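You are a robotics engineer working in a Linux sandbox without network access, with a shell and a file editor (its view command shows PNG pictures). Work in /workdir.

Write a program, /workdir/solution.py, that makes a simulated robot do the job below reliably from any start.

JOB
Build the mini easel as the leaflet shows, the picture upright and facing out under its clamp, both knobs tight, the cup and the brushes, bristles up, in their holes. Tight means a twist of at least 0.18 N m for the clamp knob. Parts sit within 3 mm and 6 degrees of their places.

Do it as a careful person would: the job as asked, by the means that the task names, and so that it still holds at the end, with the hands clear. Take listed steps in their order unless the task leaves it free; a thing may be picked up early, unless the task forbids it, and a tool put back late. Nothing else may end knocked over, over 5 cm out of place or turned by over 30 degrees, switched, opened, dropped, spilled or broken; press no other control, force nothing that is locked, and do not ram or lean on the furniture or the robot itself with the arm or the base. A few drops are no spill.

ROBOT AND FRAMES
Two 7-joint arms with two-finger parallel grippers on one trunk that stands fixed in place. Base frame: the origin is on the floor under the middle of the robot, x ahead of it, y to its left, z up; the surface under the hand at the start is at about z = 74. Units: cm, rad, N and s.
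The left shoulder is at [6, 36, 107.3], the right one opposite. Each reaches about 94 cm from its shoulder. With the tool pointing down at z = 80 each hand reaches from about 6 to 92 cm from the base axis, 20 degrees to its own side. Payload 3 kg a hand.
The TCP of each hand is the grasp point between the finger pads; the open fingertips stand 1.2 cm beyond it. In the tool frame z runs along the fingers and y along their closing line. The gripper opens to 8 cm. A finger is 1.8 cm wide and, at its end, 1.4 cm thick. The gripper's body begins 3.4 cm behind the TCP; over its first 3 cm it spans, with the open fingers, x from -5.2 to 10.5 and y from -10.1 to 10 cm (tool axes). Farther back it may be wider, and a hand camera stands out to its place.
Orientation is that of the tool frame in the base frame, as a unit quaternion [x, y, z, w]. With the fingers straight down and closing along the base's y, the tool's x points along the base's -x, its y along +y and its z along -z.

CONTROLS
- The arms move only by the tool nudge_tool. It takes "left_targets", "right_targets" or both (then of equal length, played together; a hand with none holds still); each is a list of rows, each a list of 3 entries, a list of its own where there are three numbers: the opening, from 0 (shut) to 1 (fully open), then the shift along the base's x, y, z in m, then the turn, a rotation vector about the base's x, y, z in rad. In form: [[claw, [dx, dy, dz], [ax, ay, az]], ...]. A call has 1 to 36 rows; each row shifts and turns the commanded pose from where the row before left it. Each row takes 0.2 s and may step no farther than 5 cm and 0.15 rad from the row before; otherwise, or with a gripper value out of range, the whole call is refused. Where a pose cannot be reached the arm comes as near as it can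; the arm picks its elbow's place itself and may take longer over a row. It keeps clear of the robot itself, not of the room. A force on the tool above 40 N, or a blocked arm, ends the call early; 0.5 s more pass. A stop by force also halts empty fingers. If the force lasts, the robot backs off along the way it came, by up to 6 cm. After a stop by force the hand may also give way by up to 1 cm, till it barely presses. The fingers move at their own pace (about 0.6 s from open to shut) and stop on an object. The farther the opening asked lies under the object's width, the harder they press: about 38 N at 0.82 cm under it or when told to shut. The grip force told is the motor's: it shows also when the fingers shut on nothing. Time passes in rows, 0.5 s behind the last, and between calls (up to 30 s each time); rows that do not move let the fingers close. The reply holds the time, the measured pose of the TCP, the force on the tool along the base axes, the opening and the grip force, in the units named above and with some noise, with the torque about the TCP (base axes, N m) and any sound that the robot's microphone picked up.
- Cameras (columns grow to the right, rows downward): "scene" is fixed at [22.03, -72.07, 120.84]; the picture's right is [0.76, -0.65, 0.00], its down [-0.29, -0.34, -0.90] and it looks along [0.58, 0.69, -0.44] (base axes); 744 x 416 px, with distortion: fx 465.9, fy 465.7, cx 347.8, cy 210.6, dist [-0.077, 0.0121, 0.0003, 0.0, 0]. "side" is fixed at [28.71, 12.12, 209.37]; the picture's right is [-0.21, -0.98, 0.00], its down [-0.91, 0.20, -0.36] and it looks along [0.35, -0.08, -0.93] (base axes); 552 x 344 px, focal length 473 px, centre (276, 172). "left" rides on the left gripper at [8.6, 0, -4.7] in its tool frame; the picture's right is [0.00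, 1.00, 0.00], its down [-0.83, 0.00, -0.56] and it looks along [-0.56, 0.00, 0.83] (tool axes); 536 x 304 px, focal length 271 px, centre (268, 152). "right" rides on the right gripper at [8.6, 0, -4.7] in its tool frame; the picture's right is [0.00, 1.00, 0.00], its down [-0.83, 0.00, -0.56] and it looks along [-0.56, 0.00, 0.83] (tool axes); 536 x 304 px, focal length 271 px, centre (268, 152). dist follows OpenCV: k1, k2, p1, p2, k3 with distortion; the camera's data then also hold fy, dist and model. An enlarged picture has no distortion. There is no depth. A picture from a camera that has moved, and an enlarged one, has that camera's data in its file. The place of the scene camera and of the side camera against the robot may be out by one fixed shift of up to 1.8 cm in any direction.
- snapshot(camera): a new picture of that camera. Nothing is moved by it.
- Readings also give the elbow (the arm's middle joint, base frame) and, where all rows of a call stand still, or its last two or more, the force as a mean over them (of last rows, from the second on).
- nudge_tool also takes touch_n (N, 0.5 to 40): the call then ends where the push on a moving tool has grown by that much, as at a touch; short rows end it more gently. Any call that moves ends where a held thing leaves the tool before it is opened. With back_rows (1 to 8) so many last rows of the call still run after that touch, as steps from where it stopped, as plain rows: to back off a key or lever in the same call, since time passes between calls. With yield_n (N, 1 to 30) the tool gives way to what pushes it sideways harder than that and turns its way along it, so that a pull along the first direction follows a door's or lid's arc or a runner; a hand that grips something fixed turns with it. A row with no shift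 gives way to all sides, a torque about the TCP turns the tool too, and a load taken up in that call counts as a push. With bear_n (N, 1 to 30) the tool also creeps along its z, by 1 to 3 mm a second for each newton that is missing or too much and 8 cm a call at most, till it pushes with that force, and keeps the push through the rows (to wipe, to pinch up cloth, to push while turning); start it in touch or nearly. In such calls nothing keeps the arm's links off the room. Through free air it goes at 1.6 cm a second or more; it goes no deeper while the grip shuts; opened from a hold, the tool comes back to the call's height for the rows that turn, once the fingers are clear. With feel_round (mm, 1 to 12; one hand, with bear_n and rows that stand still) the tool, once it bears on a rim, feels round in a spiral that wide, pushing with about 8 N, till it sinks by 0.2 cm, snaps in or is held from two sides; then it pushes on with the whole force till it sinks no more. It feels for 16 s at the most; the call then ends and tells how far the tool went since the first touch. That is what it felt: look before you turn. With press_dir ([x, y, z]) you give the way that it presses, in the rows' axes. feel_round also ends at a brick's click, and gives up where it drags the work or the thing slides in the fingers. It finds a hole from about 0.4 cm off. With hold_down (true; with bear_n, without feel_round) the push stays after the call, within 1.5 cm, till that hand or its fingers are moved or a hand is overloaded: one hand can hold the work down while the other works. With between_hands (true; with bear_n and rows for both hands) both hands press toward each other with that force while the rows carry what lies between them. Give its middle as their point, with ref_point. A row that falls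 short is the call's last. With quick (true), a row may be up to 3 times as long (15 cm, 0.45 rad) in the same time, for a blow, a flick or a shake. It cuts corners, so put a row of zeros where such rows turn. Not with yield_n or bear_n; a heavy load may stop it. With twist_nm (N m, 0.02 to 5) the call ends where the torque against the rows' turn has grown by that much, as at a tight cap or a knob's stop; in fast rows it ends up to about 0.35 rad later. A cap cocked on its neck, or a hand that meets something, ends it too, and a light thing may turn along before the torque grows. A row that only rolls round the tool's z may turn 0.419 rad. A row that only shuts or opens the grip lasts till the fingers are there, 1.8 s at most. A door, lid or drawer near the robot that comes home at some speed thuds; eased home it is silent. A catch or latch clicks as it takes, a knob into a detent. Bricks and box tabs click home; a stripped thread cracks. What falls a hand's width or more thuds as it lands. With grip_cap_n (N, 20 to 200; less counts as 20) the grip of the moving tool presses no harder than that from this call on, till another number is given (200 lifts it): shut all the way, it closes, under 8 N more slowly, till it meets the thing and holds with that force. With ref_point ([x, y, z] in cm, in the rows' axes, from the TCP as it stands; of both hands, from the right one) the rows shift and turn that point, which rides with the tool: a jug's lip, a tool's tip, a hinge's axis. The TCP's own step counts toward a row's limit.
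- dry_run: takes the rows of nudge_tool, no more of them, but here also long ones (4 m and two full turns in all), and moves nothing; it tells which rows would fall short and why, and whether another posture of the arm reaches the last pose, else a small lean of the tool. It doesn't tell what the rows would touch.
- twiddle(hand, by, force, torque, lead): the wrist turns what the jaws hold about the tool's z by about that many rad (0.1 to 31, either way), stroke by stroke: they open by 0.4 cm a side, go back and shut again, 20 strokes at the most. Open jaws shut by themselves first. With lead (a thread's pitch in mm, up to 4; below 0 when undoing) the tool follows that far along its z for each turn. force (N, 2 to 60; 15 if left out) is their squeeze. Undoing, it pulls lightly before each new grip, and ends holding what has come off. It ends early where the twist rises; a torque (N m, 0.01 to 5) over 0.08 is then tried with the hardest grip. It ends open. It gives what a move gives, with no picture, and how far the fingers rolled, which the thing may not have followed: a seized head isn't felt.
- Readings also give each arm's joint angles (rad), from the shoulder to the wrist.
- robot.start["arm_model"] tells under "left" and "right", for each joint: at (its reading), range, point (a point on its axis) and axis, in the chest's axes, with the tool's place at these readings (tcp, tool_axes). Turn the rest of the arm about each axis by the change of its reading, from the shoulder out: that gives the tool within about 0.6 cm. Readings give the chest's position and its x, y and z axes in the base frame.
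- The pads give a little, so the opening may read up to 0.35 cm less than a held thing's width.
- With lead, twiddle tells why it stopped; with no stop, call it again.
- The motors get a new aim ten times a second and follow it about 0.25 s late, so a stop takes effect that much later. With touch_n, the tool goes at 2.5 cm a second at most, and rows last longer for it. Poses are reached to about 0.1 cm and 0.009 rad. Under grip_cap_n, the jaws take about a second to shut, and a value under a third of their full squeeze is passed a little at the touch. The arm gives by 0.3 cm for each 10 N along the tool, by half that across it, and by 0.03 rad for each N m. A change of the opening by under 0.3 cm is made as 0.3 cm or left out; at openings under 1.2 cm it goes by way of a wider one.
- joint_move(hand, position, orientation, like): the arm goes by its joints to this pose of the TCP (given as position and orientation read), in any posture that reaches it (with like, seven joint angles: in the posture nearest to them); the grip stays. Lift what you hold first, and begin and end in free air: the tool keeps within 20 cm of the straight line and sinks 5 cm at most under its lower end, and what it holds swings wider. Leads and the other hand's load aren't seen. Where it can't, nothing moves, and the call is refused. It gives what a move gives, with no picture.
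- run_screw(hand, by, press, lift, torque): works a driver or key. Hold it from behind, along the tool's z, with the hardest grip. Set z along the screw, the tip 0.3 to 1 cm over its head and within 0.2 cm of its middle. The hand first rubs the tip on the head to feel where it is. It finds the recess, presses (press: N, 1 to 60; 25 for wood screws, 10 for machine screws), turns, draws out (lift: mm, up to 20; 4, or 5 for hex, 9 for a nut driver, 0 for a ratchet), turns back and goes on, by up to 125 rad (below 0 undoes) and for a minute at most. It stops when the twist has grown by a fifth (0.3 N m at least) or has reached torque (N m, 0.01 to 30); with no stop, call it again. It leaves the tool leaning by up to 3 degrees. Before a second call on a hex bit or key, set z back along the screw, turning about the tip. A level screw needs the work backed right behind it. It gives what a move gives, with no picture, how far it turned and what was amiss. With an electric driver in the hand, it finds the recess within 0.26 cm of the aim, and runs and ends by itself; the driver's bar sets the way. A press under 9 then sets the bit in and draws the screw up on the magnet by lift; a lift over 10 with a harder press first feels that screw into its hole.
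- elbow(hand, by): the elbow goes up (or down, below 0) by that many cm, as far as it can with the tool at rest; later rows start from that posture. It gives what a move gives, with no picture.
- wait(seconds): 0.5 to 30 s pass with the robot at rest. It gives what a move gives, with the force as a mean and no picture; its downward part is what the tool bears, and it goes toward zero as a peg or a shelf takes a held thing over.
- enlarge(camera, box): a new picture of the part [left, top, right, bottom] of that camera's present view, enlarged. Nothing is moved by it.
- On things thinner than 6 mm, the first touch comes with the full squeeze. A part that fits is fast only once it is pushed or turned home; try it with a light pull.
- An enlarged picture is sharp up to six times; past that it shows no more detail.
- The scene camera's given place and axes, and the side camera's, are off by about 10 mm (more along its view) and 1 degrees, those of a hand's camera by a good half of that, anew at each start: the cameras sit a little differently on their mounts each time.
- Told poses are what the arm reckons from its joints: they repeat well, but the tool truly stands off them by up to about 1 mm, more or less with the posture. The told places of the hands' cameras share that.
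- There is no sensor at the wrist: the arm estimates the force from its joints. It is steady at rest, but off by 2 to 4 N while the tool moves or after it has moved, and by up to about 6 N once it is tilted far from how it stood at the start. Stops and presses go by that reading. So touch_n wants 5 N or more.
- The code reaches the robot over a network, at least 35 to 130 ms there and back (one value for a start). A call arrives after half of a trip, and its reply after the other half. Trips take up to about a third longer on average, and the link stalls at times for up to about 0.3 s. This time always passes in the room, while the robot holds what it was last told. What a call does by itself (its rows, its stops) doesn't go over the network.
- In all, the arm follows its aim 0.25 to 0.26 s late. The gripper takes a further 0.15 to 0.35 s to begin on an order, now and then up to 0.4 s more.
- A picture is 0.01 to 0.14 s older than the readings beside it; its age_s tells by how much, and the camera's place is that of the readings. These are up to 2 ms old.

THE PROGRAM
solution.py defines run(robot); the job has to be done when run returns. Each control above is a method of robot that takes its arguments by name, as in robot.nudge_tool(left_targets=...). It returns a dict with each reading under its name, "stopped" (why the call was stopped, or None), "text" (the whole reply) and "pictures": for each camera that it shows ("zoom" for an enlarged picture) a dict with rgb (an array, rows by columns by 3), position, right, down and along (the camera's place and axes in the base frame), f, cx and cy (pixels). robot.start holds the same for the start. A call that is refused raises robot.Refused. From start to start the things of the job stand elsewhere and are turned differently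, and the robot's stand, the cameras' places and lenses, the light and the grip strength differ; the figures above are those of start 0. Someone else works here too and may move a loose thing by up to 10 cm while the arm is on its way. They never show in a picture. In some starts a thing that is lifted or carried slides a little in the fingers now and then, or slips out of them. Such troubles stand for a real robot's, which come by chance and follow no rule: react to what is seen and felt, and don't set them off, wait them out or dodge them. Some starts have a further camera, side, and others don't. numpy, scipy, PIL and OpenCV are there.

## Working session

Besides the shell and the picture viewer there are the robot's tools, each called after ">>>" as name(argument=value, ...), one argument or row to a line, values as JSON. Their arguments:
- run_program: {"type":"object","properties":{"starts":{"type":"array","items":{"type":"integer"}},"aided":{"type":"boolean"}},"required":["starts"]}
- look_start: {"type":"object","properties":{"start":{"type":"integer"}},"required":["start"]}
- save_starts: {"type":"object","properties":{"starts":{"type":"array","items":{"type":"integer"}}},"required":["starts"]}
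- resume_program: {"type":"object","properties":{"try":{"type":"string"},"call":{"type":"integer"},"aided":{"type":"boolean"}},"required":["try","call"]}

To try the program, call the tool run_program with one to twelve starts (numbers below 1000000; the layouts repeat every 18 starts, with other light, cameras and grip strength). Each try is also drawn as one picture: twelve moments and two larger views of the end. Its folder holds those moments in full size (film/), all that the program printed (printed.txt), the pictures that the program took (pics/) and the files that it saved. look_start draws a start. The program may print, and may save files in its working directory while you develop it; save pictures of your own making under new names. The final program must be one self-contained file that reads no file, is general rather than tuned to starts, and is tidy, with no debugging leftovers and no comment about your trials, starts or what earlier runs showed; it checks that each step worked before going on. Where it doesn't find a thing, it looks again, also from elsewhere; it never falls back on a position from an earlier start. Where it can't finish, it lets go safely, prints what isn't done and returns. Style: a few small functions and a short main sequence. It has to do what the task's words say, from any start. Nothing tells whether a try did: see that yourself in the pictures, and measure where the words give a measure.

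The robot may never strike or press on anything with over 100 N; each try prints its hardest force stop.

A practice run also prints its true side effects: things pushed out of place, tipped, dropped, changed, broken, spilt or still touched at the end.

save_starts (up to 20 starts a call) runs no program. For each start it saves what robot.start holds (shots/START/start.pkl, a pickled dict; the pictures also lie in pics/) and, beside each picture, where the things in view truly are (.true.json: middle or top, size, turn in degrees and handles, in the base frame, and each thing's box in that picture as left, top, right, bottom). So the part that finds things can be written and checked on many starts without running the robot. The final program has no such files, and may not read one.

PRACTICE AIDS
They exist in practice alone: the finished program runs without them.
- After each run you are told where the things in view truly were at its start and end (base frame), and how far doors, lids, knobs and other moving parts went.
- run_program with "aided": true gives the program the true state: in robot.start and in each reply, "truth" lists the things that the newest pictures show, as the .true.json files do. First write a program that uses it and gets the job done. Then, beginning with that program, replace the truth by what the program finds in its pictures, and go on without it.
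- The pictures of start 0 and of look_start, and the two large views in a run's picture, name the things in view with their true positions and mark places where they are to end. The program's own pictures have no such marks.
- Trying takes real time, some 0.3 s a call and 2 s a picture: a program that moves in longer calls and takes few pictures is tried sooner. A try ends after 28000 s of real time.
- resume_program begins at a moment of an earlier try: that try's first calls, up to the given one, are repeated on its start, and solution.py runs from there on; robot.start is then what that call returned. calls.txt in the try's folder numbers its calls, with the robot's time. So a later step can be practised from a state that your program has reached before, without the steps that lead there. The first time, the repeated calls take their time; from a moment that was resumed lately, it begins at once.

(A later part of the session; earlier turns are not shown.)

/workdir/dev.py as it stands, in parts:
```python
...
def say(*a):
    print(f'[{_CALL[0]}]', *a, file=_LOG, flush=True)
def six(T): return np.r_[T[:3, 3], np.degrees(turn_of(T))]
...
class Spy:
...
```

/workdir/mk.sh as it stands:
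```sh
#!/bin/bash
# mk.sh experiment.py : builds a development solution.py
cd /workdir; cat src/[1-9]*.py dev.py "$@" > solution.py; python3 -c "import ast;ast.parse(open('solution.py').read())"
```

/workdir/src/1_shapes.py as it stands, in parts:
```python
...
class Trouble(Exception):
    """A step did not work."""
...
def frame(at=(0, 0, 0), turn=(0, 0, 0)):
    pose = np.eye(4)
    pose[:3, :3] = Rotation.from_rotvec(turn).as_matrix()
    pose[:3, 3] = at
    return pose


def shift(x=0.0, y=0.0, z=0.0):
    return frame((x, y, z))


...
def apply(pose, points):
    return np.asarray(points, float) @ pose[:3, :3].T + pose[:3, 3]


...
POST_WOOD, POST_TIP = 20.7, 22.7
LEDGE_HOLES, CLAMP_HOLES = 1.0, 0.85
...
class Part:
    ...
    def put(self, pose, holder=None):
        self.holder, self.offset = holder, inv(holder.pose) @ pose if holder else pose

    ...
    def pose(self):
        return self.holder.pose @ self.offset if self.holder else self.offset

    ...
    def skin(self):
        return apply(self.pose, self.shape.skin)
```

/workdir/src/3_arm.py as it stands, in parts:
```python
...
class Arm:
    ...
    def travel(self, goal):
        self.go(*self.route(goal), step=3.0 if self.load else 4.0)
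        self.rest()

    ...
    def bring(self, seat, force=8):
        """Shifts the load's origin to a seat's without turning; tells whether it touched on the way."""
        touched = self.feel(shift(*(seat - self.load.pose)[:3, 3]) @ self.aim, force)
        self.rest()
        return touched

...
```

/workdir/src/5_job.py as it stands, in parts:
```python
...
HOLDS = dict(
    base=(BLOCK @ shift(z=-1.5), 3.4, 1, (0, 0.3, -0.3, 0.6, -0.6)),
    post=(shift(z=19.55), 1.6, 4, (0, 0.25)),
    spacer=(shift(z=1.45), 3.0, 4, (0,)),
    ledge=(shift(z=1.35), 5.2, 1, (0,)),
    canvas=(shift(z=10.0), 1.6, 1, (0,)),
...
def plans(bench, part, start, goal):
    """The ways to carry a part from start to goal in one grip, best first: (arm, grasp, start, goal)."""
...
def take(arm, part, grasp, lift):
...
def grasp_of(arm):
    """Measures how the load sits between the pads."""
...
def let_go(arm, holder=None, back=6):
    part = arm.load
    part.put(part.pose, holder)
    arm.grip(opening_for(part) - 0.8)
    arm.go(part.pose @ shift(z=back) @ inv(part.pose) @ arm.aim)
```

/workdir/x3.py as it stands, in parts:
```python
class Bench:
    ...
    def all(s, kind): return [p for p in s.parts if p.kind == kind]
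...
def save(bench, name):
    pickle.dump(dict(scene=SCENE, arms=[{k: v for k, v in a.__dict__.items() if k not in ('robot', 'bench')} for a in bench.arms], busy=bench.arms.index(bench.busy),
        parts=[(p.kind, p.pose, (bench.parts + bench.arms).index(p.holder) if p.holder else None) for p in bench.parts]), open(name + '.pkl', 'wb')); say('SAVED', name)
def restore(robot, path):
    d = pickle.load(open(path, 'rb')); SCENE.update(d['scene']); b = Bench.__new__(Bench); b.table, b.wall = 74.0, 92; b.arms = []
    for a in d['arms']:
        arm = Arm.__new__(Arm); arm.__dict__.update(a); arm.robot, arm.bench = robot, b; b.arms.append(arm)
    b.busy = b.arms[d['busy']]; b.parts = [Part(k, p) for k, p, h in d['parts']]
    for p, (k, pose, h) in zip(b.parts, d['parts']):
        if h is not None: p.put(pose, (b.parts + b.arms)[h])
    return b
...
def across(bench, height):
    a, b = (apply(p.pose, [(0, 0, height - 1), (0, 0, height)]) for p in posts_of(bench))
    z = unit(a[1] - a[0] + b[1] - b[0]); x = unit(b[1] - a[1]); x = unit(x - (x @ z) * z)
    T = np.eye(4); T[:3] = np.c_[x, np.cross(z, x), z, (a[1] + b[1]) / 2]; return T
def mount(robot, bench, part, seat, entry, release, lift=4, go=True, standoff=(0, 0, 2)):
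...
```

```bash
cd /workdir; cat dev.py x3.py x5.py x6.py off.py
```

```text
# ======== development hooks ========
import pickle, time, sys, traceback
np.set_printoptions(precision=2, suppress=True, linewidth=170)
_LOG = open('log.txt', 'w'); _N = [0]; _CALL = [0]
def say(*a):
    print(f'[{_CALL[0]}]', *a, file=_LOG, flush=True)
def six(T): return np.r_[T[:3, 3], np.degrees(turn_of(T))]
def overlay(view, items, blockers=(), k=1.5):
    im = cv2.resize(view.rgb[..., ::-1], None, fx=k, fy=k, interpolation=cv2.INTER_CUBIC)
    for (shape, pose), col in zip(items, [(255, 0, 255), (0, 255, 255), (255, 255, 0)] * 9):
        P = apply(pose, shape.outline(apply(inv(pose), view.camera[:3, 3]))[0])
        P = P[view.shows(P, [(shape, pose), *blockers])]
        for u in view.pixels(apply(inv(view.camera), P)):
            cv2.circle(im, tuple(np.round(((u + 0.5) * k - 0.5) * 8).astype(int).tolist()), 9, col, -1, cv2.LINE_AA, 3)
    return im
_fit = fit; _FITS = []
def fit(shape, pose, views, *a, **k):
    out, share = _fit(shape, pose, views, *a, **k); _FITS.append('%.2f/%.0f' % (share.mean(), (share - 0.3).sum()))
    if k.get('calibrate'): say('  calib share %.2f' % share.mean())
    return out, share
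_measure = measure
def measure(arm, part, views, *a, **k):
    _FITS.clear(); before = part.pose; _N[0] += 1
    try: return _measure(arm, part, views, *a, **k)
    finally:
        say(f'  fit#{_N[0]} {part.kind}', 'held' if part.holder is arm else '', ' '.join(_FITS), 'moved', six(inv(before) @ part.pose), 'at', part.pose[:3, 3])
        ims = [overlay(v, [(part.shape, part.pose)], blockers(arm.bench, part)) for v in views[:3]]
        cv2.imwrite(f'fit{_N[0]:03d}_{part.kind}.jpg', np.vstack(ims), [1, 85])
class Spy:
    def __init__(s, r): s._r = r; s.start = r.start; s.Refused = r.Refused; s.truth = r.start.get('truth')
    def __getattr__(s, n):
        f = getattr(s._r, n)
        def call(**k):
            rep = f(**k); _CALL[0] += 1
            if rep.get('truth') is not None: s.truth = rep['truth']
            extra = [l for l in rep['text'].split('\n') if not l.startswith(('left_', 'right_', 't:', 'chest', 'taken')) and 'joints allow' not in l and 'of its own' not in l and 'every row' not in l and 'stops so far' not in l and not l.startswith('stopped')]
            if rep['stopped'] or extra: say('   >', n, {a: b for a, b in k.items() if 'targets' not in a}, (rep['stopped'] or '')[:110], [e[:300] for e in extra])
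            return rep
        return call
NAMES = {'easel base': 'base', 'easel post': 'post', 'spacer block': 'spacer', 'stubby brush': 'brush', 'canvas ledge': 'ledge', 'posy canvas': 'canvas', 'canvas clamp': 'clamp', 'top rail': 'rail', 'dipping cup': 'cup', 'clamp knob': 'knob', 'canvas holder': 'stand', 'parts holder': 'rack', 'easel leaflet': 'leaflet'}
def true_poses(truth):
    out = {}
    for t in truth: out.setdefault(NAMES.get(t['name'], t['name']), []).append(frame((*t['centre'][:2], t['foot_top_z'][0]), (0, 0, np.radians(t['yaw']))))
    return out
def tell(robot, *kinds):
    for t in robot.truth or []:
        if NAMES.get(t['name']) in kinds: say('   TRUE', {k: v for k, v in t.items() if k != 'size'})
class Bench:
    def __init__(s, robot):
        s.parts, s.table, s.wall, s.busy = [], 74.0, 92, None
        s.arms = [Arm(robot, n, s) for n in ('left', 'right')]
    def use(s, arm):
        if s.busy not in (None, arm): s.busy.park()
        s.busy = arm
    def all(s, kind): return [p for p in s.parts if p.kind == kind]
def calibrate(arm, base):
    views = []
    for yaw, lean in ((0, 0), (0, -0.45), (1.5, 0), (1.5, -0.45), (2.0, 0), (-0.7, -0.2)):
        arm.travel(arm.vantage(base.pose[:3, 3] + (0, 0, 3), 32, arm.bearing(base.pose[:3, 3]) * 0.5 - arm.side * yaw, lean))
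        views.append(arm.look(base.skin, 1.5))
    pose = base.pose
    for reach in (1.2, 0.4):
        pose, share = fit(SHAPES['base'], pose, views, (1, 1, 0.3, 0, 0, 0.1), reach, calibrate=True)
    base.put(pose); say('mount', six(inv(arm.told_mount) @ arm.mount))
def load_truth(bench, robot):
    for kind, poses in true_poses(robot.start['truth']).items():
        for p in poses:
            if kind in SHAPES and kind != 'leaflet': bench.parts.append(Part(kind, p))
    for p in bench.parts:
        if p.kind in ('post', 'brush'): p.put(p.pose, bench.all('rack')[0])
        if p.kind == 'canvas': p.put(p.pose, bench.all('stand')[0])
    bench.parts.append(Part('leaflet', frame((71.3, -23.6, 74), (0, 0, np.radians(-97)))))
def scene_zoom(robot, P, rad, cam='scene'):
    p = SCENE[cam]
    v = apply(inv(camera_pose(p)), P); u = p['f'] * v[:2] / v[2] + [p['cx'], p['cy']]; h = p['f'] * rad / v[2]
    size = np.array(p['rgb'].shape[1::-1]); half = np.array([h * size[0] / size[1], h]); u = np.clip(u, half, size - half)
    return robot.enlarge(camera=cam, box=np.r_[u - half, u + half].tolist())
SCENE = {}
def state(arm, tag): say(tag, 'pose-aim', six(inv(arm.aim) @ arm.pose), 'pos', arm.pose[:3, 3], 'F', arm.force, 'w', arm.width)
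def save(bench, name):
    pickle.dump(dict(scene=SCENE, arms=[{k: v for k, v in a.__dict__.items() if k not in ('robot', 'bench')} for a in bench.arms], busy=bench.arms.index(bench.busy),
        parts=[(p.kind, p.pose, (bench.parts + bench.arms).index(p.holder) if p.holder else None) for p in bench.parts]), open(name + '.pkl', 'wb')); say('SAVED', name)
def restore(robot, path):
    d = pickle.load(open(path, 'rb')); SCENE.update(d['scene']); b = Bench.__new__(Bench); b.table, b.wall = 74.0, 92; b.arms = []
    for a in d['arms']:
        arm = Arm.__new__(Arm); arm.__dict__.update(a); arm.robot, arm.bench = robot, b; b.arms.append(arm)
    b.busy = b.arms[d['busy']]; b.parts = [Part(k, p) for k, p, h in d['parts']]
    for p, (k, pose, h) in zip(b.parts, d['parts']):
        if h is not None: p.put(pose, (b.parts + b.arms)[h])
    return b
def posts_of(bench): 
    base = bench.all('base')[0]
    return sorted([p for p in bench.all('post') if p.holder is base], key=lambda p: (inv(base.pose) @ p.pose)[0, 3])
def sight(arm):
    bench = arm.bench; base = bench.all('base')[0]
    measure(arm, base, [arm.look(base.skin)], need=0.4)
    posts = posts_of(bench)
    if posts:
        v = arm.look(np.vstack([apply(p.pose, [(0, 0, 14), (0, 0, POST_TIP)]) for p in posts]))
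        for p in posts:
            measure(arm, p, [v], WOBBLE, 0.5, p.pose @ shift(z=1.0), 0.2); say('tip', apply(inv(base.pose @ BLOCK) @ p.pose, (0, 0, POST_TIP)))
def across(bench, height):
    a, b = (apply(p.pose, [(0, 0, height - 1), (0, 0, height)]) for p in posts_of(bench))
    z = unit(a[1] - a[0] + b[1] - b[0]); x = unit(b[1] - a[1]); x = unit(x - (x @ z) * z)
    T = np.eye(4); T[:3] = np.c_[x, np.cross(z, x), z, (a[1] + b[1]) / 2]; return T
def mount(robot, bench, part, seat, entry, release, lift=4, go=True, standoff=(0, 0, 2)):
    P = plans(bench, part, part.pose, seat() @ shift(z=max(release, 0))); say(part.kind, 'plans', [(p[0].name, six(p[1])[3:].round()) for p in P])
    arm, grasp, start, goal = P[0]; twin = inv(seat() @ shift(z=max(release, 0))) @ goal
    part.put(start, part.holder); take(arm, part, grasp, lift)
    base = bench.all('base')[0]
    target = apply(base.pose @ BLOCK, list(product((-8, 0, 8), (-2, 2), (0,))))
    if len(posts_of(bench)) == 2: target = np.vstack([target] + [apply(p.pose, [(0, -0.9, z) for z in (12, 16, 18, 20, 21, 22)]) for p in posts_of(bench)])
    peek(arm, seat() @ shift(z=entry) @ shift(*standoff) @ twin @ grasp, target); say('peek', six(inv(seat() @ shift(z=entry) @ shift(*standoff) @ twin @ grasp) @ arm.pose))
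    sight(arm); grasp = grasp_of(arm)
    arm.travel(seat() @ shift(z=entry) @ shift(*standoff) @ twin @ grasp); say('err', six(inv(seat() @ twin) @ part.pose))
    for h in (0.5, 0):
        assert not arm.bring(seat() @ shift(z=entry + h), 12); say('err', six(inv(seat() @ twin) @ part.pose))
    scene_zoom(robot, part.pose[:3, 3], 6)
    hit = arm.bring(seat() @ shift(z=release)); say('hit', hit, 'at', six(inv(seat() @ twin) @ part.pose), arm.force)
    scene_zoom(robot, part.pose[:3, 3], 6)
    assert (inv(seat()) @ part.pose)[2, 3] < max(release, 0) + 0.4
    if not go: return arm
    base = bench.all('base')[0]
    let_go(arm, base); part.put(seat() @ twin, base)
    scene_zoom(robot, apply(base.pose, (0, 3, 13)), 14); tell(robot, part.kind)
    return arm
def stage1(robot):
    SCENE.update(robot.start['pictures'])
    bench = Bench(robot); L, R = bench.arms; load_truth(bench, robot); base = bench.all('base')[0]
    R.park()
    for arm in (R, L): bench.use(arm); calibrate(arm, base)
    for x in POST_X:
        post = [p for p in bench.all('post') if p.holder is not base][0]
        mount(robot, bench, post, lambda: base.pose @ BLOCK @ shift(x, 0, -3.6), 4.0, -0.5, 5)
    save(bench, 's1')
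    return bench
def stage2(robot, bench):
    for post, spacer in zip(posts_of(bench), bench.all('spacer')):
        mount(robot, bench, spacer, lambda: post.pose @ shift(z=3.6), 19.4, 14.7)
    save(bench, 's2')
    mount(robot, bench, bench.all('ledge')[0], lambda: across(bench, POST_WOOD) @ shift(0, -LEDGE_HOLES, 5.8 - POST_WOOD), 17.2, 11.5)
    save(bench, 's3')
def run(robot):
    robot = Spy(robot)
    bench = stage1(robot); stage2(robot, bench)
def relocate(bench, part, goal):
    for lean in ((0,), (0, 0.3, -0.3, 0.5, -0.5)):
        h = HOLDS[part.kind]; HOLDS[part.kind] = (h[0] @ shift(z=0.2 * (len(lean) > 1)), h[1], h[2], lean)
        P = plans(bench, part, part.pose, goal); HOLDS[part.kind] = h
        if P: break
    arm, grasp, start, goal = P[0]; say('relocate', part.kind, arm.name, six(grasp))
    part.put(start); take(arm, part, grasp, 4)
    arm.travel(shift(z=3) @ goal @ grasp); grasp_of(arm); say('down', arm.bring(goal @ shift(z=-0.3)), part.pose[:3, 3])
    let_go(arm); part.put(goal)
def run(robot):
    robot = Spy(robot); bench = restore(robot, '/workdir/runs/019_start2/s1.pkl'); base = bench.all('base')[0]
    sp = bench.all('spacer')[1]
    relocate(bench, sp, frame((34, 10, 74)))
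    stage2(robot, bench)
    arm = mount(robot, bench, bench.all('canvas')[0], lambda: across(bench, 12) @ shift(0, -1.75, 7.0 - 12), 1.0, -0.5, standoff=(0, -2.5, 2))
    save(bench, 's4')
    mount(robot, bench, bench.all('clamp')[0], lambda: across(bench, POST_WOOD) @ shift(0, -CLAMP_HOLES, 17.5 - POST_WOOD), 5.0, -0.5)
    save(bench, 's5')
    mount(robot, bench, bench.all('rail')[0], lambda: across(bench, POST_WOOD), 2.3, -0.5)
    save(bench, 's6')
SURVEY = (36, 40, -0.4), (56, 44, -0.2), (74, 36, -0.15), (69, 9, -0.15), (52, 4, -0.3), (36, 12, -0.4)
def run(robot):
    robot = Spy(robot); b = Bench(robot); b.wall = 200; out = []; T = {}
    for arm in b.arms: arm.go(shift(z=112 - arm.aim[2, 3]) @ arm.aim, step=3)
    for arm in b.arms: arm.park()
    for arm in b.arms:
        for x, y, lean in SURVEY:
            arm.travel(tool_at((x, y * arm.side, 112), 0, lean))
            p = robot.snapshot(camera=arm.name)['pictures'][arm.name]; out.append((arm.name, p, arm.pose))
            for t in robot.truth: T[t['name'], tuple(t['centre'])] = t
        arm.park()
    pickle.dump(dict(start=robot.start, views=out, truth=list(T.values())), open('survey.pkl', 'wb'))
import os, json; _cwd=os.getcwd(); os.makedirs('/tmp/o',exist_ok=True); os.chdir('/tmp/o')
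exec(open('/workdir/solution.py').read()); os.chdir(_cwd)
def picture(path):
    p=json.load(open(path+'.json')); p=p.get('camera',p) if 'position' not in p else p
    p['rgb']=cv2.imread(path+'.png')[...,::-1].copy(); return p
class Rb:
    def __init__(s,n): s.start=pickle.load(open(f'/workdir/shots/{n}/start.pkl','rb'))
```

```bash
cd /workdir; ./mk.sh x3.py x6.py; ls start0/pics shots/0 shots/0/pics; ls view | head -50
```

```text
shots/0:
pics
start.pkl

shots/0/pics:
000_left.json
000_left.png
000_left.true.json
000_right.json
000_right.png
000_right.true.json
000_scene.json
000_scene.png
000_scene.true.json
000_side.json
000_side.png
000_side.true.json

start0/pics:
000_left.json
000_left.png
000_right.json
000_right.png
000_scene.json
000_scene.png
000_side.json
000_side.png
a.png
b.png
c.png
```

>>> run_program(
  starts=[27,28,29,30,31,32,33,34,35],
  aided=true,
)

```text
start 27: the program ran to its end; ended at 60 s after 46 calls; force stops 0; side effects: none; picture: runs/022_start27/film.png
truly, at the start (base frame, cm): easel base middle [71.2, 6.8, 76.7], turned -179.0 degrees; easel post middle [80.9, 35.5, 85.7], turned -86.0 degrees; spacer block middle [44.2, 4.0, 75.1], turned 66.0 degrees; stubby brush middle [81.6, 25.0, 81.1], turned -86.0 degrees; easel post middle [81.3, 30.0, 85.7], turned -86.0 degrees; spacer block middle [65.8, 37.6, 75.1], turned 62.0 degrees; stubby brush middle [81.9, 20.5, 81.1], turned -86.0 degrees; canvas ledge middle [48.4, 37.5, 74.9], turned 56.0 degrees; posy canvas middle [73.1, -19.3, 80.1], turned -115.0 degrees; canvas clamp middle [55.6, -18.5, 74.8], turned -87.0 degrees; top rail middle [47.2, -9.9, 74.6], turned -101.0 degrees; dipping cup middle [69.3, 26.2, 76.4], turned -147.0 degrees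; clamp knob middle [48.7, 14.6, 74.9], turned 60.0 degrees; clamp knob middle [57.1, -5.8, 74.9], turned -25.0 degrees; canvas holder middle [73.1, -19.3, 75.3], turned -115.0 degrees; parts holder middle [81.4, 28.0, 75.5], turned -86.0 degrees
truly, at the end (base frame, cm): easel base middle [71.2, 6.8, 76.7], turned -179.0 degrees; easel post middle [80.9, 35.5, 85.7], turned -86.0 degrees; spacer block middle [44.2, 4.0, 75.1], turned 66.0 degrees; stubby brush middle [81.6, 25.0, 81.1], turned -86.0 degrees; easel post middle [81.3, 30.0, 85.7], turned -86.0 degrees; spacer block middle [65.8, 37.6, 75.1], turned 62.0 degrees; stubby brush middle [81.9, 20.5, 81.1], turned -86.0 degrees; canvas ledge middle [48.4, 37.5, 74.9], turned 56.0 degrees; posy canvas middle [73.1, -19.3, 80.1], turned -115.0 degrees; canvas clamp middle [55.6, -18.5, 74.8], turned -87.0 degrees; top rail middle [47.2, -9.9, 74.6], turned -101.0 degrees; dipping cup middle [69.3, 26.2, 76.4], turned -147.0 degrees; clamp knob middle [48.7, 14.6, 74.9], turned 60.0 degrees; clamp knob middle [57.1, -5.8, 74.9], turned -25.0 degrees

start 28: the program ran to its end; ended at 60 s after 46 calls; force stops 0; side effects: none; picture: runs/022_start28/film.png
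truly, at the start (base frame, cm): easel base middle [79.8, -2.5, 76.7], turned -179.0 degrees; easel post middle [79.1, 26.0, 85.7], turned -75.0 degrees; spacer block middle [55.8, 18.3, 75.1], turned -73.0 degrees; stubby brush middle [81.8, 15.8, 81.1], turned -75.0 degrees; easel post middle [80.5, 20.6, 85.7], turned -75.0 degrees; spacer block middle [54.3, 25.2, 75.1], turned 64.0 degrees; stubby brush middle [82.9, 11.5, 81.1], turned -75.0 degrees; canvas ledge middle [63.7, 5.5, 74.9], turned -100.0 degrees; posy canvas middle [75.1, -23.9, 80.1], turned -114.0 degrees; canvas clamp middle [55.0, -45.0, 74.8], turned -108.0 degrees; top rail middle [54.5, -10.3, 74.6], turned 80.0 degrees; dipping cup middle [47.3, -7.2, 76.4], turned 91.0 degrees; clamp knob middle [41.9, 8.9, 74.9], turned 49.0 degrees; clamp knob middle [63.4, -12.7, 74.9], turned -137.0 degrees; canvas holder middle [75.1, -23.9, 75.3], turned -114.0 degrees; parts holder middle [81.0, 18.7, 75.5], turned -75.0 degrees
truly, at the end (base frame, cm): easel base middle [79.8, -2.5, 76.7], turned -179.0 degrees; easel post middle [79.1, 26.0, 85.7], turned -75.0 degrees; spacer block middle [55.8, 18.3, 75.1], turned -73.0 degrees; stubby brush middle [81.8, 15.8, 81.1], turned -75.0 degrees; easel post middle [80.5, 20.6, 85.7], turned -75.0 degrees; spacer block middle [54.3, 25.2, 75.1], turned 64.0 degrees; stubby brush middle [82.9, 11.5, 81.1], turned -75.0 degrees; canvas ledge middle [63.7, 5.5, 74.9], turned -100.0 degrees; posy canvas middle [75.1, -23.9, 80.1], turned -114.0 degrees; canvas clamp middle [55.0, -45.0, 74.8], turned -108.0 degrees; top rail middle [54.5, -10.3, 74.6], turned 80.0 degrees; dipping cup middle [47.3, -7.2, 76.4], turned 91.0 degrees; clamp knob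 middle [41.9, 8.9, 74.9], turned 49.0 degrees; clamp knob middle [63.4, -12.7, 74.9], turned -137.0 degrees

start 29: the program ran to its end; ended at 58 s after 46 calls; force stops 0; side effects: none; picture: runs/022_start29/film.png
truly, at the start (base frame, cm): easel base middle [66.9, 3.3, 76.7], turned 25.0 degrees; easel post middle [77.7, 39.1, 85.7], turned -109.0 degrees; spacer block middle [43.3, 16.9, 75.1], turned 176.0 degrees; stubby brush middle [74.2, 29.2, 81.1], turned -109.0 degrees; easel post middle [75.9, 33.9, 85.7], turned -109.0 degrees; spacer block middle [43.6, 24.0, 75.1], turned -56.0 degrees; stubby brush middle [72.8, 25.0, 81.1], turned -109.0 degrees; canvas ledge middle [51.5, 32.5, 74.9], turned -90.0 degrees; posy canvas middle [65.8, -22.7, 80.1], turned -85.0 degrees; canvas clamp middle [57.3, -24.1, 74.8], turned -87.0 degrees; top rail middle [41.2, -15.4, 74.6], turned -105.0 degrees; dipping cup middle [73.8, -15.1, 76.4], turned 85.0 degrees; clamp knob middle [39.3, 10.9, 74.9], turned 36.0 degrees; clamp knob middle [49.9, -3.5, 74.9], turned -153.0 degrees; canvas holder middle [65.8, -22.7, 75.3], turned -85.0 degrees; easel leaflet middle [93.0, -26.4, 87.3], turned -90.0 degrees
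truly, at the end (base frame, cm): easel base middle [66.9, 3.3, 76.7], turned 25.0 degrees; easel post middle [77.7, 39.1, 85.7], turned -109.0 degrees; spacer block middle [43.3, 16.9, 75.1], turned 176.0 degrees; stubby brush middle [74.2, 29.2, 81.1], turned -109.0 degrees; easel post middle [75.9, 33.9, 85.7], turned -109.0 degrees; spacer block middle [43.6, 24.0, 75.1], turned -56.0 degrees; stubby brush middle [72.8, 25.0, 81.1], turned -109.0 degrees; canvas ledge middle [51.5, 32.5, 74.9], turned -90.0 degrees; posy canvas middle [65.8, -22.7, 80.1], turned -85.0 degrees; canvas clamp middle [57.3, -24.1, 74.8], turned -87.0 degrees; top rail middle [41.2, -15.4, 74.6], turned -105.0 degrees; dipping cup middle [73.8, -15.1, 76.4], turned 85.0 degrees; clamp knob middle [39.3, 10.9, 74.9], turned 36.0 degrees; clamp knob middle [49.9, -3.5, 74.9], turned -153.0 degrees

start 30: the program ran to its end; ended at 60 s after 46 calls; force stops 0; side effects: none; picture: runs/022_start30/film.png
truly, at the start (base frame, cm): easel base middle [58.2, -3.7, 76.7], turned 37.0 degrees; easel post middle [65.0, 29.0, 85.7], turned -58.0 degrees; spacer block middle [29.3, -3.3, 75.1], turned 151.0 degrees; stubby brush middle [70.5, 20.1, 81.1], turned -58.0 degrees; easel post middle [67.8, 24.3, 85.7], turned -58.0 degrees; spacer block middle [39.0, 17.1, 75.1], turned 129.0 degrees; stubby brush middle [72.8, 16.3, 81.1], turned -58.0 degrees; canvas ledge middle [43.9, 38.0, 74.9], turned 29.0 degrees; posy canvas middle [56.8, -25.6, 80.1], turned -116.0 degrees; canvas clamp middle [34.0, -31.2, 74.8], turned -96.0 degrees; top rail middle [44.1, -39.3, 74.6], turned -92.0 degrees; dipping cup middle [33.5, -15.3, 76.4], turned 62.0 degrees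; clamp knob middle [35.5, -7.8, 74.9], turned 157.0 degrees; clamp knob middle [40.4, 6.5, 74.9], turned -85.0 degrees; parts holder middle [68.9, 22.6, 75.5], turned -58.0 degrees; canvas holder middle [56.8, -25.6, 75.3], turned -116.0 degrees
truly, at the end (base frame, cm): easel base middle [58.2, -3.7, 76.7], turned 37.0 degrees; easel post middle [65.0, 29.0, 85.7], turned -58.0 degrees; spacer block middle [29.3, -3.3, 75.1], turned 151.0 degrees; stubby brush middle [70.5, 20.1, 81.1], turned -58.0 degrees; easel post middle [67.8, 24.3, 85.7], turned -58.0 degrees; spacer block middle [39.0, 17.1, 75.1], turned 129.0 degrees; stubby brush middle [72.8, 16.3, 81.1], turned -58.0 degrees; canvas ledge middle [43.9, 38.0, 74.9], turned 29.0 degrees; posy canvas middle [56.8, -25.6, 80.1], turned -116.0 degrees; canvas clamp middle [34.0, -31.2, 74.8], turned -96.0 degrees; top rail middle [44.1, -39.3, 74.6], turned -92.0 degrees; dipping cup middle [33.5, -15.3, 76.4], turned 62.0 degrees; clamp knob middle [35.5, -7.8, 74.9], turned 157.0 degrees; clamp knob middle [40.4, 6.5, 74.9], turned -85.0 degrees

start 31: the program ran to its end; ended at 59 s after 46 calls; force stops 0; side effects: none; picture: runs/022_start31/film.png
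truly, at the start (base frame, cm): easel base middle [73.4, 7.3, 76.7], turned 82.0 degrees; easel post middle [75.6, 41.9, 85.7], turned -81.0 degrees; spacer block middle [58.9, 23.2, 75.1], turned -31.0 degrees; stubby brush middle [77.2, 31.5, 81.1], turned -81.0 degrees; easel post middle [76.4, 36.5, 85.7], turned -81.0 degrees; spacer block middle [47.4, 29.2, 75.1], turned 4.0 degrees; stubby brush middle [77.9, 27.1, 81.1], turned -81.0 degrees; canvas ledge middle [57.1, 40.5, 74.9], turned 24.0 degrees; posy canvas middle [75.5, -13.3, 80.1], turned -75.0 degrees; canvas clamp middle [64.2, -20.7, 74.8], turned -91.0 degrees; top rail middle [51.4, -29.4, 74.6], turned 72.0 degrees; dipping cup middle [46.3, 5.5, 76.4], turned 168.0 degrees; clamp knob middle [66.1, 24.5, 74.9], turned 170.0 degrees; clamp knob middle [44.9, -10.1, 74.9], turned 81.0 degrees; canvas holder middle [75.5, -13.3, 75.3], turned -75.0 degrees; parts holder middle [76.7, 34.5, 75.5], turned -81.0 degrees
truly, at the end (base frame, cm): easel base middle [73.4, 7.3, 76.7], turned 82.0 degrees; easel post middle [75.6, 41.9, 85.7], turned -81.0 degrees; spacer block middle [58.9, 23.2, 75.1], turned -31.0 degrees; stubby brush middle [77.2, 31.5, 81.1], turned -81.0 degrees; easel post middle [76.4, 36.5, 85.7], turned -81.0 degrees; spacer block middle [47.4, 29.2, 75.1], turned 4.0 degrees; stubby brush middle [77.9, 27.1, 81.1], turned -81.0 degrees; canvas ledge middle [57.1, 40.5, 74.9], turned 24.0 degrees; posy canvas middle [75.5, -13.3, 80.1], turned -75.0 degrees; canvas clamp middle [64.2, -20.7, 74.8], turned -91.0 degrees; top rail middle [51.4, -29.4, 74.6], turned 72.0 degrees; dipping cup middle [46.3, 5.5, 76.4], turned 168.0 degrees; clamp knob middle [66.1, 24.5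, 74.9], turned 170.0 degrees; clamp knob middle [44.9, -10.1, 74.9], turned 81.0 degrees

start 32: the program ran to its end; ended at 58 s after 46 calls; force stops 0; side effects: none; picture: runs/022_start32/film.png
truly, at the start (base frame, cm): easel base middle [77.1, 6.2, 76.7], turned -136.0 degrees; easel post middle [78.1, 39.6, 85.7], turned -104.0 degrees; spacer block middle [49.4, 17.5, 75.1], turned 13.0 degrees; stubby brush middle [75.5, 29.5, 81.1], turned -104.0 degrees; easel post middle [76.7, 34.3, 85.7], turned -104.0 degrees; spacer block middle [48.9, 40.4, 75.1], turned -58.0 degrees; stubby brush middle [74.4, 25.1, 81.1], turned -104.0 degrees; canvas ledge middle [64.6, 31.7, 74.9], turned 95.0 degrees; posy canvas middle [82.1, -18.6, 80.1], turned -105.0 degrees; canvas clamp middle [72.4, -24.6, 74.8], turned -90.0 degrees; top rail middle [61.8, -30.3, 74.6], turned -110.0 degrees; dipping cup middle [49.8, -1.0, 76.4], turned 63.0 degrees; clamp knob middle [54.9, 13.0, 74.9], turned 145.0 degrees; clamp knob middle [60.4, 2.5, 74.9], turned -166.0 degrees; parts holder middle [76.2, 32.4, 75.5], turned -104.0 degrees
truly, at the end (base frame, cm): easel base middle [77.1, 6.2, 76.7], turned -136.0 degrees; easel post middle [78.1, 39.6, 85.7], turned -104.0 degrees; spacer block middle [49.4, 17.5, 75.1], turned 13.0 degrees; stubby brush middle [75.5, 29.5, 81.1], turned -104.0 degrees; easel post middle [76.7, 34.3, 85.7], turned -104.0 degrees; spacer block middle [48.9, 40.4, 75.1], turned -58.0 degrees; stubby brush middle [74.4, 25.1, 81.1], turned -104.0 degrees; canvas ledge middle [64.6, 31.7, 74.9], turned 95.0 degrees; posy canvas middle [82.1, -18.6, 80.1], turned -105.0 degrees; canvas clamp middle [72.4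, -24.6, 74.8], turned -90.0 degrees; top rail middle [61.8, -30.3, 74.6], turned -110.0 degrees; dipping cup middle [49.8, -1.0, 76.4], turned 63.0 degrees; clamp knob middle [54.9, 13.0, 74.9], turned 145.0 degrees; clamp knob middle [60.4, 2.5, 74.9], turned -166.0 degrees

start 33: the program ran to its end; ended at 62 s after 46 calls; force stops 0; side effects: none; picture: runs/022_start33/film.png
truly, at the start (base frame, cm): easel base middle [65.7, 6.6, 76.7], turned 79.0 degrees; easel post middle [59.9, 39.0, 85.7], turned -67.0 degrees; spacer block middle [45.7, -4.5, 75.1], turned -20.0 degrees; stubby brush middle [64.0, 29.3, 81.1], turned -67.0 degrees; easel post middle [62.1, 33.9, 85.7], turned -67.0 degrees; spacer block middle [51.5, 15.0, 75.1], turned 6.0 degrees; stubby brush middle [65.8, 25.2, 81.1], turned -67.0 degrees; canvas ledge middle [40.9, 36.4, 74.9], turned 96.0 degrees; posy canvas middle [67.3, -21.7, 80.1], turned -114.0 degrees; canvas clamp middle [52.9, -22.7, 74.8], turned 108.0 degrees; top rail middle [40.8, -26.1, 74.6], turned -116.0 degrees; dipping cup middle [37.2, -6.0, 76.4], turned 176.0 degrees; clamp knob middle [44.2, 1.2, 74.9], turned 131.0 degrees; clamp knob middle [72.4, -9.7, 74.9], turned -115.0 degrees; parts holder middle [62.9, 32.1, 75.5], turned -67.0 degrees; canvas holder middle [67.3, -21.7, 75.3], turned -114.0 degrees
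truly, at the end (base frame, cm): easel base middle [65.7, 6.6, 76.7], turned 79.0 degrees; easel post middle [59.9, 39.0, 85.7], turned -67.0 degrees; spacer block middle [45.7, -4.5, 75.1], turned -20.0 degrees; stubby brush middle [64.0, 29.3, 81.1], turned -67.0 degrees; easel post middle [62.1, 33.9, 85.7], turned -67.0 degrees; spacer block middle [51.5, 15.0, 75.1], turned 6.0 degrees; stubby brush middle [65.8, 25.2, 81.1], turned -67.0 degrees; canvas ledge middle [40.9, 36.4, 74.9], turned 96.0 degrees; posy canvas middle [67.3, -21.7, 80.1], turned -114.0 degrees; canvas clamp middle [52.9, -22.7, 74.8], turned 108.0 degrees; top rail middle [40.8, -26.1, 74.6], turned -116.0 degrees; dipping cup middle [37.2, -6.0, 76.4], turned 176.0 degrees; clamp knob middle [44.2, 1.2, 74.9], turned 131.0 degrees; clamp knob middle [72.4, -9.7, 74.9], turned -115.0 degrees

start 34: the program ran to its end; ended at 59 s after 46 calls; force stops 0; side effects: none; picture: runs/022_start34/film.png
truly, at the start (base frame, cm): easel base middle [63.6, 5.6, 76.7], turned 18.0 degrees; easel post middle [74.1, 35.7, 85.7], turned -51.0 degrees; spacer block middle [50.5, 29.2, 75.1], turned 176.0 degrees; stubby brush middle [80.6, 27.5, 81.1], turned -51.0 degrees; easel post middle [77.5, 31.4, 85.7], turned -51.0 degrees; spacer block middle [51.9, 22.4, 75.1], turned -90.0 degrees; stubby brush middle [83.5, 24.0, 81.1], turned -51.0 degrees; canvas ledge middle [57.8, 45.5, 74.9], turned -161.0 degrees; posy canvas middle [71.3, -17.4, 80.1], turned -109.0 degrees; canvas clamp middle [61.3, -26.9, 74.8], turned -89.0 degrees; top rail middle [54.0, -21.5, 74.6], turned -99.0 degrees; dipping cup middle [44.3, 7.2, 76.4], turned 167.0 degrees; clamp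 knob middle [46.9, -10.6, 74.9], turned -117.0 degrees; clamp knob middle [53.8, 35.0, 74.9], turned -171.0 degrees; canvas holder middle [71.3, -17.4, 75.3], turned -109.0 degrees
truly, at the end (base frame, cm): easel base middle [63.6, 5.6, 76.7], turned 18.0 degrees; easel post middle [74.1, 35.7, 85.7], turned -51.0 degrees; spacer block middle [50.5, 29.2, 75.1], turned 176.0 degrees; stubby brush middle [80.6, 27.5, 81.1], turned -51.0 degrees; easel post middle [77.5, 31.4, 85.7], turned -51.0 degrees; spacer block middle [51.9, 22.4, 75.1], turned -90.0 degrees; stubby brush middle [83.5, 24.0, 81.1], turned -51.0 degrees; canvas ledge middle [57.8, 45.5, 74.9], turned -161.0 degrees; posy canvas middle [71.3, -17.4, 80.1], turned -109.0 degrees; canvas clamp middle [61.3, -26.9, 74.8], turned -89.0 degrees; top rail middle [54.0, -21.5, 74.6], turned -99.0 degrees; dipping cup middle [44.3, 7.2, 76.4], turned 167.0 degrees; clamp knob middle [46.9, -10.6, 74.9], turned -117.0 degrees; clamp knob middle [53.8, 35.0, 74.9], turned -171.0 degrees

start 35: the program ran to its end; ended at 63 s after 46 calls; force stops 0; side effects: none; picture: runs/022_start35/film.png
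truly, at the start (base frame, cm): easel base middle [70.2, 7.7, 76.7], turned 174.0 degrees; easel post middle [64.2, 40.8, 85.7], turned -112.0 degrees; spacer block middle [35.6, 14.7, 75.1], turned -93.0 degrees; stubby brush middle [60.3, 31.1, 81.1], turned -112.0 degrees; easel post middle [62.1, 35.7, 85.7], turned -112.0 degrees; spacer block middle [33.5, 24.1, 75.1], turned 60.0 degrees; stubby brush middle [58.6, 27.0, 81.1], turned -112.0 degrees; canvas ledge middle [48.1, 13.8, 74.9], turned 19.0 degrees; posy canvas middle [60.8, -28.2, 80.1], turned -97.0 degrees; canvas clamp middle [48.2, -35.4, 74.8], turned 79.0 degrees; top rail middle [42.2, -15.0, 74.6], turned 97.0 degrees; dipping cup middle [51.7, -7.9, 76.4], turned -145.0 degrees; clamp knob middle [34.7, -17.8, 74.9], turned 85.0 degrees; clamp knob middle [40.2, -0.7, 74.9], turned 86.0 degrees; parts holder middle [61.4, 33.9, 75.5], turned -112.0 degrees; canvas holder middle [60.8, -28.2, 75.3], turned -97.0 degrees
truly, at the end (base frame, cm): easel base middle [70.2, 7.7, 76.7], turned 174.0 degrees; easel post middle [64.2, 40.8, 85.7], turned -112.0 degrees; spacer block middle [35.6, 14.7, 75.1], turned -93.0 degrees; stubby brush middle [60.3, 31.1, 81.1], turned -112.0 degrees; easel post middle [62.1, 35.7, 85.7], turned -112.0 degrees; spacer block middle [33.5, 24.1, 75.1], turned 60.0 degrees; stubby brush middle [58.6, 27.0, 81.1], turned -112.0 degrees; canvas ledge middle [48.1, 13.8, 74.9], turned 19.0 degrees; posy canvas middle [60.8, -28.2, 80.1], turned -97.0 degrees; canvas clamp middle [48.2, -35.4, 74.8], turned 79.0 degrees; top rail middle [42.2, -15.0, 74.6], turned 97.0 degrees; dipping cup middle [51.7, -7.9, 76.4], turned -145.0 degrees; clamp knob middle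 [34.7, -17.8, 74.9], turned 85.0 degrees; clamp knob middle [40.2, -0.7, 74.9], turned 86.0 degrees
```

View /workdir/start0/pics/000_scene.png

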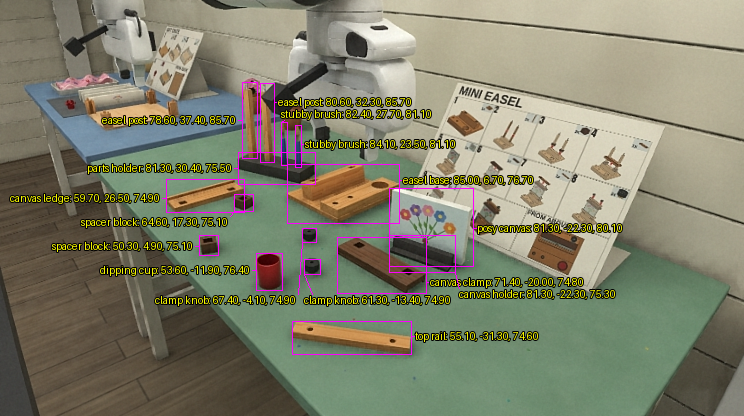

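```bash
cd /workdir; cat runs/020_start2/log.txt | cut -c1-220 | tail -50; ls runs/020_start2 runs/003_start1 runs/003_start1/pics| head -120
```

```text
[0] relocate spacer left [   0.      0.      1.65   -0.   -151.35   -0.  ]
[4]   fit#1 spacer  0.80/91 moved [ 0.02  0.05 -0.    0.    0.    0.21] at [66.04 19.63 74.  ]
[13]   fit#2 spacer held 0.88/132 0.61/73 0.26/-11 0.23/-21 0.23/-22 0.25/-14 0.15/-54 moved [ 0.06  0.01  0.02  0.02 -0.36 -0.08] at [34.02  9.94 76.97]
[14]    > nudge_tool {'touch_n': 8} stopped in row 14 (left hand): the force on the tool changed by as much as was asked; the commanded pose now l []
[15] down True [34.06  9.93 73.97]
[17] spacer plans [('left', array([  0., 180.,   0.]))]
[21]   fit#3 spacer  0.80/91 moved [ 0.04  0.01 -0.   -0.   -0.    0.43] at [34.41 -4.34 74.  ]
[27] peek [ 0.26 -0.02 -0.97  0.12  0.31 -0.1 ]
[28]   fit#4 base  0.86/141 moved [ 0.02 -0.    0.   -0.   -0.    0.07] at [49.43  8.2  73.98]
[29]   fit#5 post  0.68/59 moved [-0.01  0.    0.    0.07  0.39 -0.01] at [51.58 14.42 75.55]
[29] tip [-6.04  0.43 19.1 ]
[29]   fit#6 post  0.81/91 moved [-0.02  0.01  0.01  0.68  1.08  0.32] at [52.69  2.48 75.56]
[29] tip [ 6.26  0.41 19.1 ]
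[31]   fit#7 spacer held 1.00/126 0.37/15 0.19/-33 0.20/-36 0.11/-67 0.11/-67 0.08/-70 moved [ 0.04  0.01  0.07  0.01 -0.68 -0.04] at [ 56.2   14.93 101.18]
[33] err [-0.11 -0.01 21.4  -0.14  0.15  0.  ]
[35] err [-0.01  0.07 19.92 -0.14  0.15  0.  ]
[37] err [ 0.04  0.02 19.42 -0.14  0.15  0.  ]
[40] hit False at [-0.04 -0.16 14.72 -0.14  0.15  0.  ] [ 1.  -1.   0.7]
[42]    > nudge_tool {}  ['heard: thud']
[44]    TRUE {'name': 'spacer block', 'centre': [52.5, 14.5, 80.2], 'yaw': 5.0, 'tilt': 10, 'foot_top_z': [78.9, 81.6]}
[44]    TRUE {'name': 'spacer block', 'centre': [34.1, 10.0, 75.1], 'yaw': -180.0, 'tilt': 0, 'foot_top_z': [74.0, 76.2]}
[44] spacer plans [('right', array([  0., 180.,   0.]))]
[50]   fit#8 spacer  0.82/95 moved [ 0.15  0.06 -0.   -0.   -0.   -0.03] at [34.15 10.06 74.  ]
[56] peek [ 0.26  0.06 -0.93 -0.02 -0.19 -0.09]
[57]   fit#9 base  0.85/94 moved [-0.1   0.05  0.    0.    0.   -0.05] at [49.47  8.3  73.98]
[58]   fit#10 post  0.87/71 moved [-0.   -0.    0.   -0.46 -0.06 -0.53] at [51.63 14.52 75.56]
[58] tip [-6.22  0.4  19.1 ]
[58]   fit#11 post  0.74/82 moved [ 0.   -0.   -0.   -0.49 -0.08  0.08] at [52.73  2.58 75.56]
[58] tip [ 6.07  0.38 19.1 ]
[60]   fit#12 spacer held 0.82/80 0.26/-9 0.06/-74 0.08/-70 0.13/-63 0.12/-65 0.08/-74 moved [ 0.11 -0.01  0.02 -0.04  1.21  0.09] at [ 57.54   2.67 101.05]
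[62] err [-0.06 -0.05 21.37 -0.15  0.09 -0.03]
[64] err [-0.    0.03 19.93 -0.15  0.09 -0.03]
[66] err [-0.03 -0.02 19.4  -0.15  0.09 -0.03]
[69] hit False at [-0.09  0.09 14.77 -0.15  0.09 -0.03] [ 0.6 -0.8  0.9]
[71]    > nudge_tool {}  ['heard: thud']
[73]    TRUE {'name': 'spacer block', 'centre': [52.5, 14.5, 80.2], 'yaw': 5.0, 'tilt': 10, 'foot_top_z': [78.9, 81.6]}
[73]    TRUE {'name': 'spacer block', 'centre': [53.6, 2.6, 80.2], 'yaw': -175.0, 'tilt': 10, 'foot_top_z': [78.9, 81.6]}
[73] SAVED s2
[73] ledge plans []
runs/003_start1:
calls.txt
film
film.png
log.pkl
pics
printed.txt
solution.py

runs/003_start1/pics:
000_left.json
000_left.png
000_right.json
000_right.png
000_scene.json
000_scene.png
000_side.json
000_side.png
003_zoom.json
003_zoom.png
004_right.json
004_right.png
007_zoom.json
007_zoom.png
009_zoom.json
009_zoom.png
011_zoom.json
011_zoom.png
014_zoom.json
014_zoom.png
016_zoom.json
016_zoom.png
018_zoom.json
018_zoom.png
021_zoom.json
021_zoom.png
023_zoom.json
023_zoom.png
026_zoom.json
026_zoom.png

runs/020_start2:
calls.txt
film
film.png
fit001_spacer.jpg
fit002_spacer.jpg
fit003_spacer.jpg
fit004_base.jpg
fit005_post.jpg
fit006_post.jpg
fit007_spacer.jpg
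fit008_spacer.jpg
fit009_base.jpg
fit010_post.jpg
fit011_post.jpg
fit012_spacer.jpg
log.txt
pics
printed.txt
s2.pkl
solution.py
```

```bash
cd /workdir; tail -5 runs/020_start2/calls.txt | cut -c1-150; cat > x7.py <<'E'
def relocate(bench, part, goal):
    for lean in ((0,), (0, 0.3, -0.3, 0.5, -0.5)):
        h = HOLDS[part.kind]; HOLDS[part.kind] = (h[0] @ shift(z=0.2 * (len(lean) > 1)), h[1], h[2], lean)
        P = plans(bench, part, part.pose, goal); HOLDS[part.kind] = h
        if P: break
    arm, grasp, start, goal = P[0]; say('relocate', part.kind, arm.name, six(grasp))
    part.put(start); take(arm, part, grasp, 4)
    arm.travel(shift(z=3) @ goal @ grasp); grasp_of(arm); say('down', arm.bring(goal @ shift(z=-0.3)), part.pose[:3, 3])
    let_go(arm); part.put(goal)
def ready(bench, part, seat):
    if plans(bench, part, part.pose, seat): return
    for x, y in sorted(product(range(30, 70, 4), range(-44, 45, 4)), key=lambda p: norm(p - part.pose[:2, 3])):
        for yaw in np.arange(8) * pi / 4:
            g = frame((x, y, 74), (0, 0, yaw)); sk = apply(g, part.shape.skin)[::3, :2]
            if min(norm(sk[:, None] - p.skin[None, :, :2], axis=2).min() for p in bench.parts if p is not part) < 3: continue
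            if plans(bench, part, g, seat) and plans(bench, part, part.pose, g):
                say('via', six(g)); return relocate(bench, part, g)
    raise Trouble('no via')
def run(robot):
    robot = Spy(robot); bench = restore(robot, '/workdir/runs/020_start2/s2.pkl'); base = bench.all('base')[0]
    for p in bench.parts: say(p.kind, six(p.pose))
    seat = lambda: across(bench, POST_WOOD) @ shift(0, -LEDGE_HOLES, 5.8 - POST_WOOD)
    ready(bench, bench.all('ledge')[0], seat() @ shift(z=11.5))
    mount(robot, bench, bench.all('ledge')[0], seat, 17.2, 11.5)
    save(bench, 's3')
    arm = mount(robot, bench, bench.all('canvas')[0], lambda: across(bench, 12) @ shift(0, -1.75, 7.0 - 12), 1.0, -0.5, standoff=(0, -2.5, 2))
    save(bench, 's4')
    seat = lambda: across(bench, POST_WOOD) @ shift(0, -CLAMP_HOLES, 17.5 - POST_WOOD)
    ready(bench, bench.all('clamp')[0], seat())
    mount(robot, bench, bench.all('clamp')[0], seat, 5.0, -0.5)
    save(bench, 's5')
    ready(bench, bench.all('rail')[0], across(bench, POST_WOOD))
    mount(robot, bench, bench.all('rail')[0], lambda: across(bench, POST_WOOD), 2.3, -0.5)
    save(bench, 's6')
E
./mk.sh x3.py x7.py
```

```text
162 273.8 s wait
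163 273.9 s enlarge
164 275.1 s nudge_tool
165 277.1 s nudge_tool
166 277.2 s enlarge
```

>>> resume_program(
  try="020_start2",
  call=166,
  aided=true,
)

```text
start 2: the program crashed; ended at 277 s after 0 calls; force stops 0; side effects: none; picture: runs/023_start2/film.png
truly, at the start (base frame, cm): easel base middle [49.5, 8.2, 76.7], turned -85.0 degrees; easel post middle [57.6, 44.0, 85.7], turned -76.0 degrees; spacer block middle [34.4, -4.3, 75.1], turned -88.0 degrees; stubby brush middle [60.2, 33.8, 81.1], turned -76.0 degrees; easel post middle [59.0, 38.7, 85.7], turned -76.0 degrees; spacer block middle [66.0, 19.6, 75.1], turned -120.0 degrees; stubby brush middle [61.2, 29.4, 81.1], turned -76.0 degrees; canvas ledge middle [41.4, 34.8, 74.9], turned 171.0 degrees; posy canvas middle [61.0, -20.9, 80.1], turned -89.0 degrees; canvas clamp middle [47.6, -19.2, 74.8], turned -116.0 degrees; top rail middle [32.4, -20.9, 74.6], turned 128.0 degrees; dipping cup middle [36.2, 25.8, 76.4], turned 90.0 degrees; clamp knob middle [63.6, 1.3, 74.9], turned -50.0 degrees; clamp knob middle [64.9, -5.0, 74.9], turned 171.0 degrees; parts holder middle [59.4, 36.7, 75.5], turned -76.0 degrees; canvas holder middle [61.0, -20.9, 75.3], turned -89.0 degrees
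truly, at the end (base frame, cm): easel base middle [49.5, 8.2, 76.7], turned -85.0 degrees; easel post middle [53.7, 14.6, 86.8], turned 5.0 degrees; spacer block middle [52.5, 14.6, 80.2], turned 5.0 degrees; stubby brush middle [60.2, 33.8, 81.1], turned -76.0 degrees; easel post middle [54.8, 2.7, 86.8], turned -85.0 degrees; spacer block middle [53.6, 2.6, 80.2], turned -175.0 degrees; stubby brush middle [61.2, 29.4, 81.1], turned -76.0 degrees; canvas ledge middle [41.4, 34.8, 74.9], turned 171.0 degrees; posy canvas middle [61.0, -20.9, 80.1], turned -89.0 degrees; canvas clamp middle [47.6, -19.2, 74.8], turned -116.0 degrees; top rail middle [32.4, -20.9, 74.6], turned 128.0 degrees; dipping cup middle [36.2, 25.8, 76.4], turned 90.0 degrees; clamp knob middle [63.6, 1.3, 74.9], turned -50.0 degrees; clamp knob middle [64.9, -5.0, 74.9], turned 171.0 degrees; canvas holder middle [61.0, -20.9, 75.3], turned -89.0 degrees; easel leaflet middle [80.9, -24.8, 87.3], turned -97.0 degrees
Traceback (most recent call last):
  File "solution.py", line 819, in run
    ready(bench, bench.all('ledge')[0], seat() @ shift(z=11.5))
    ~~~~~^^^^^^^^^^^^^^^^^^^^^^^^^^^^^^^^^^^^^^^^^^^^^^^^^^^^^^
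  File "solution.py", line 814, in ready
    raise Trouble('no via')
<run_path>.Trouble: no via
```

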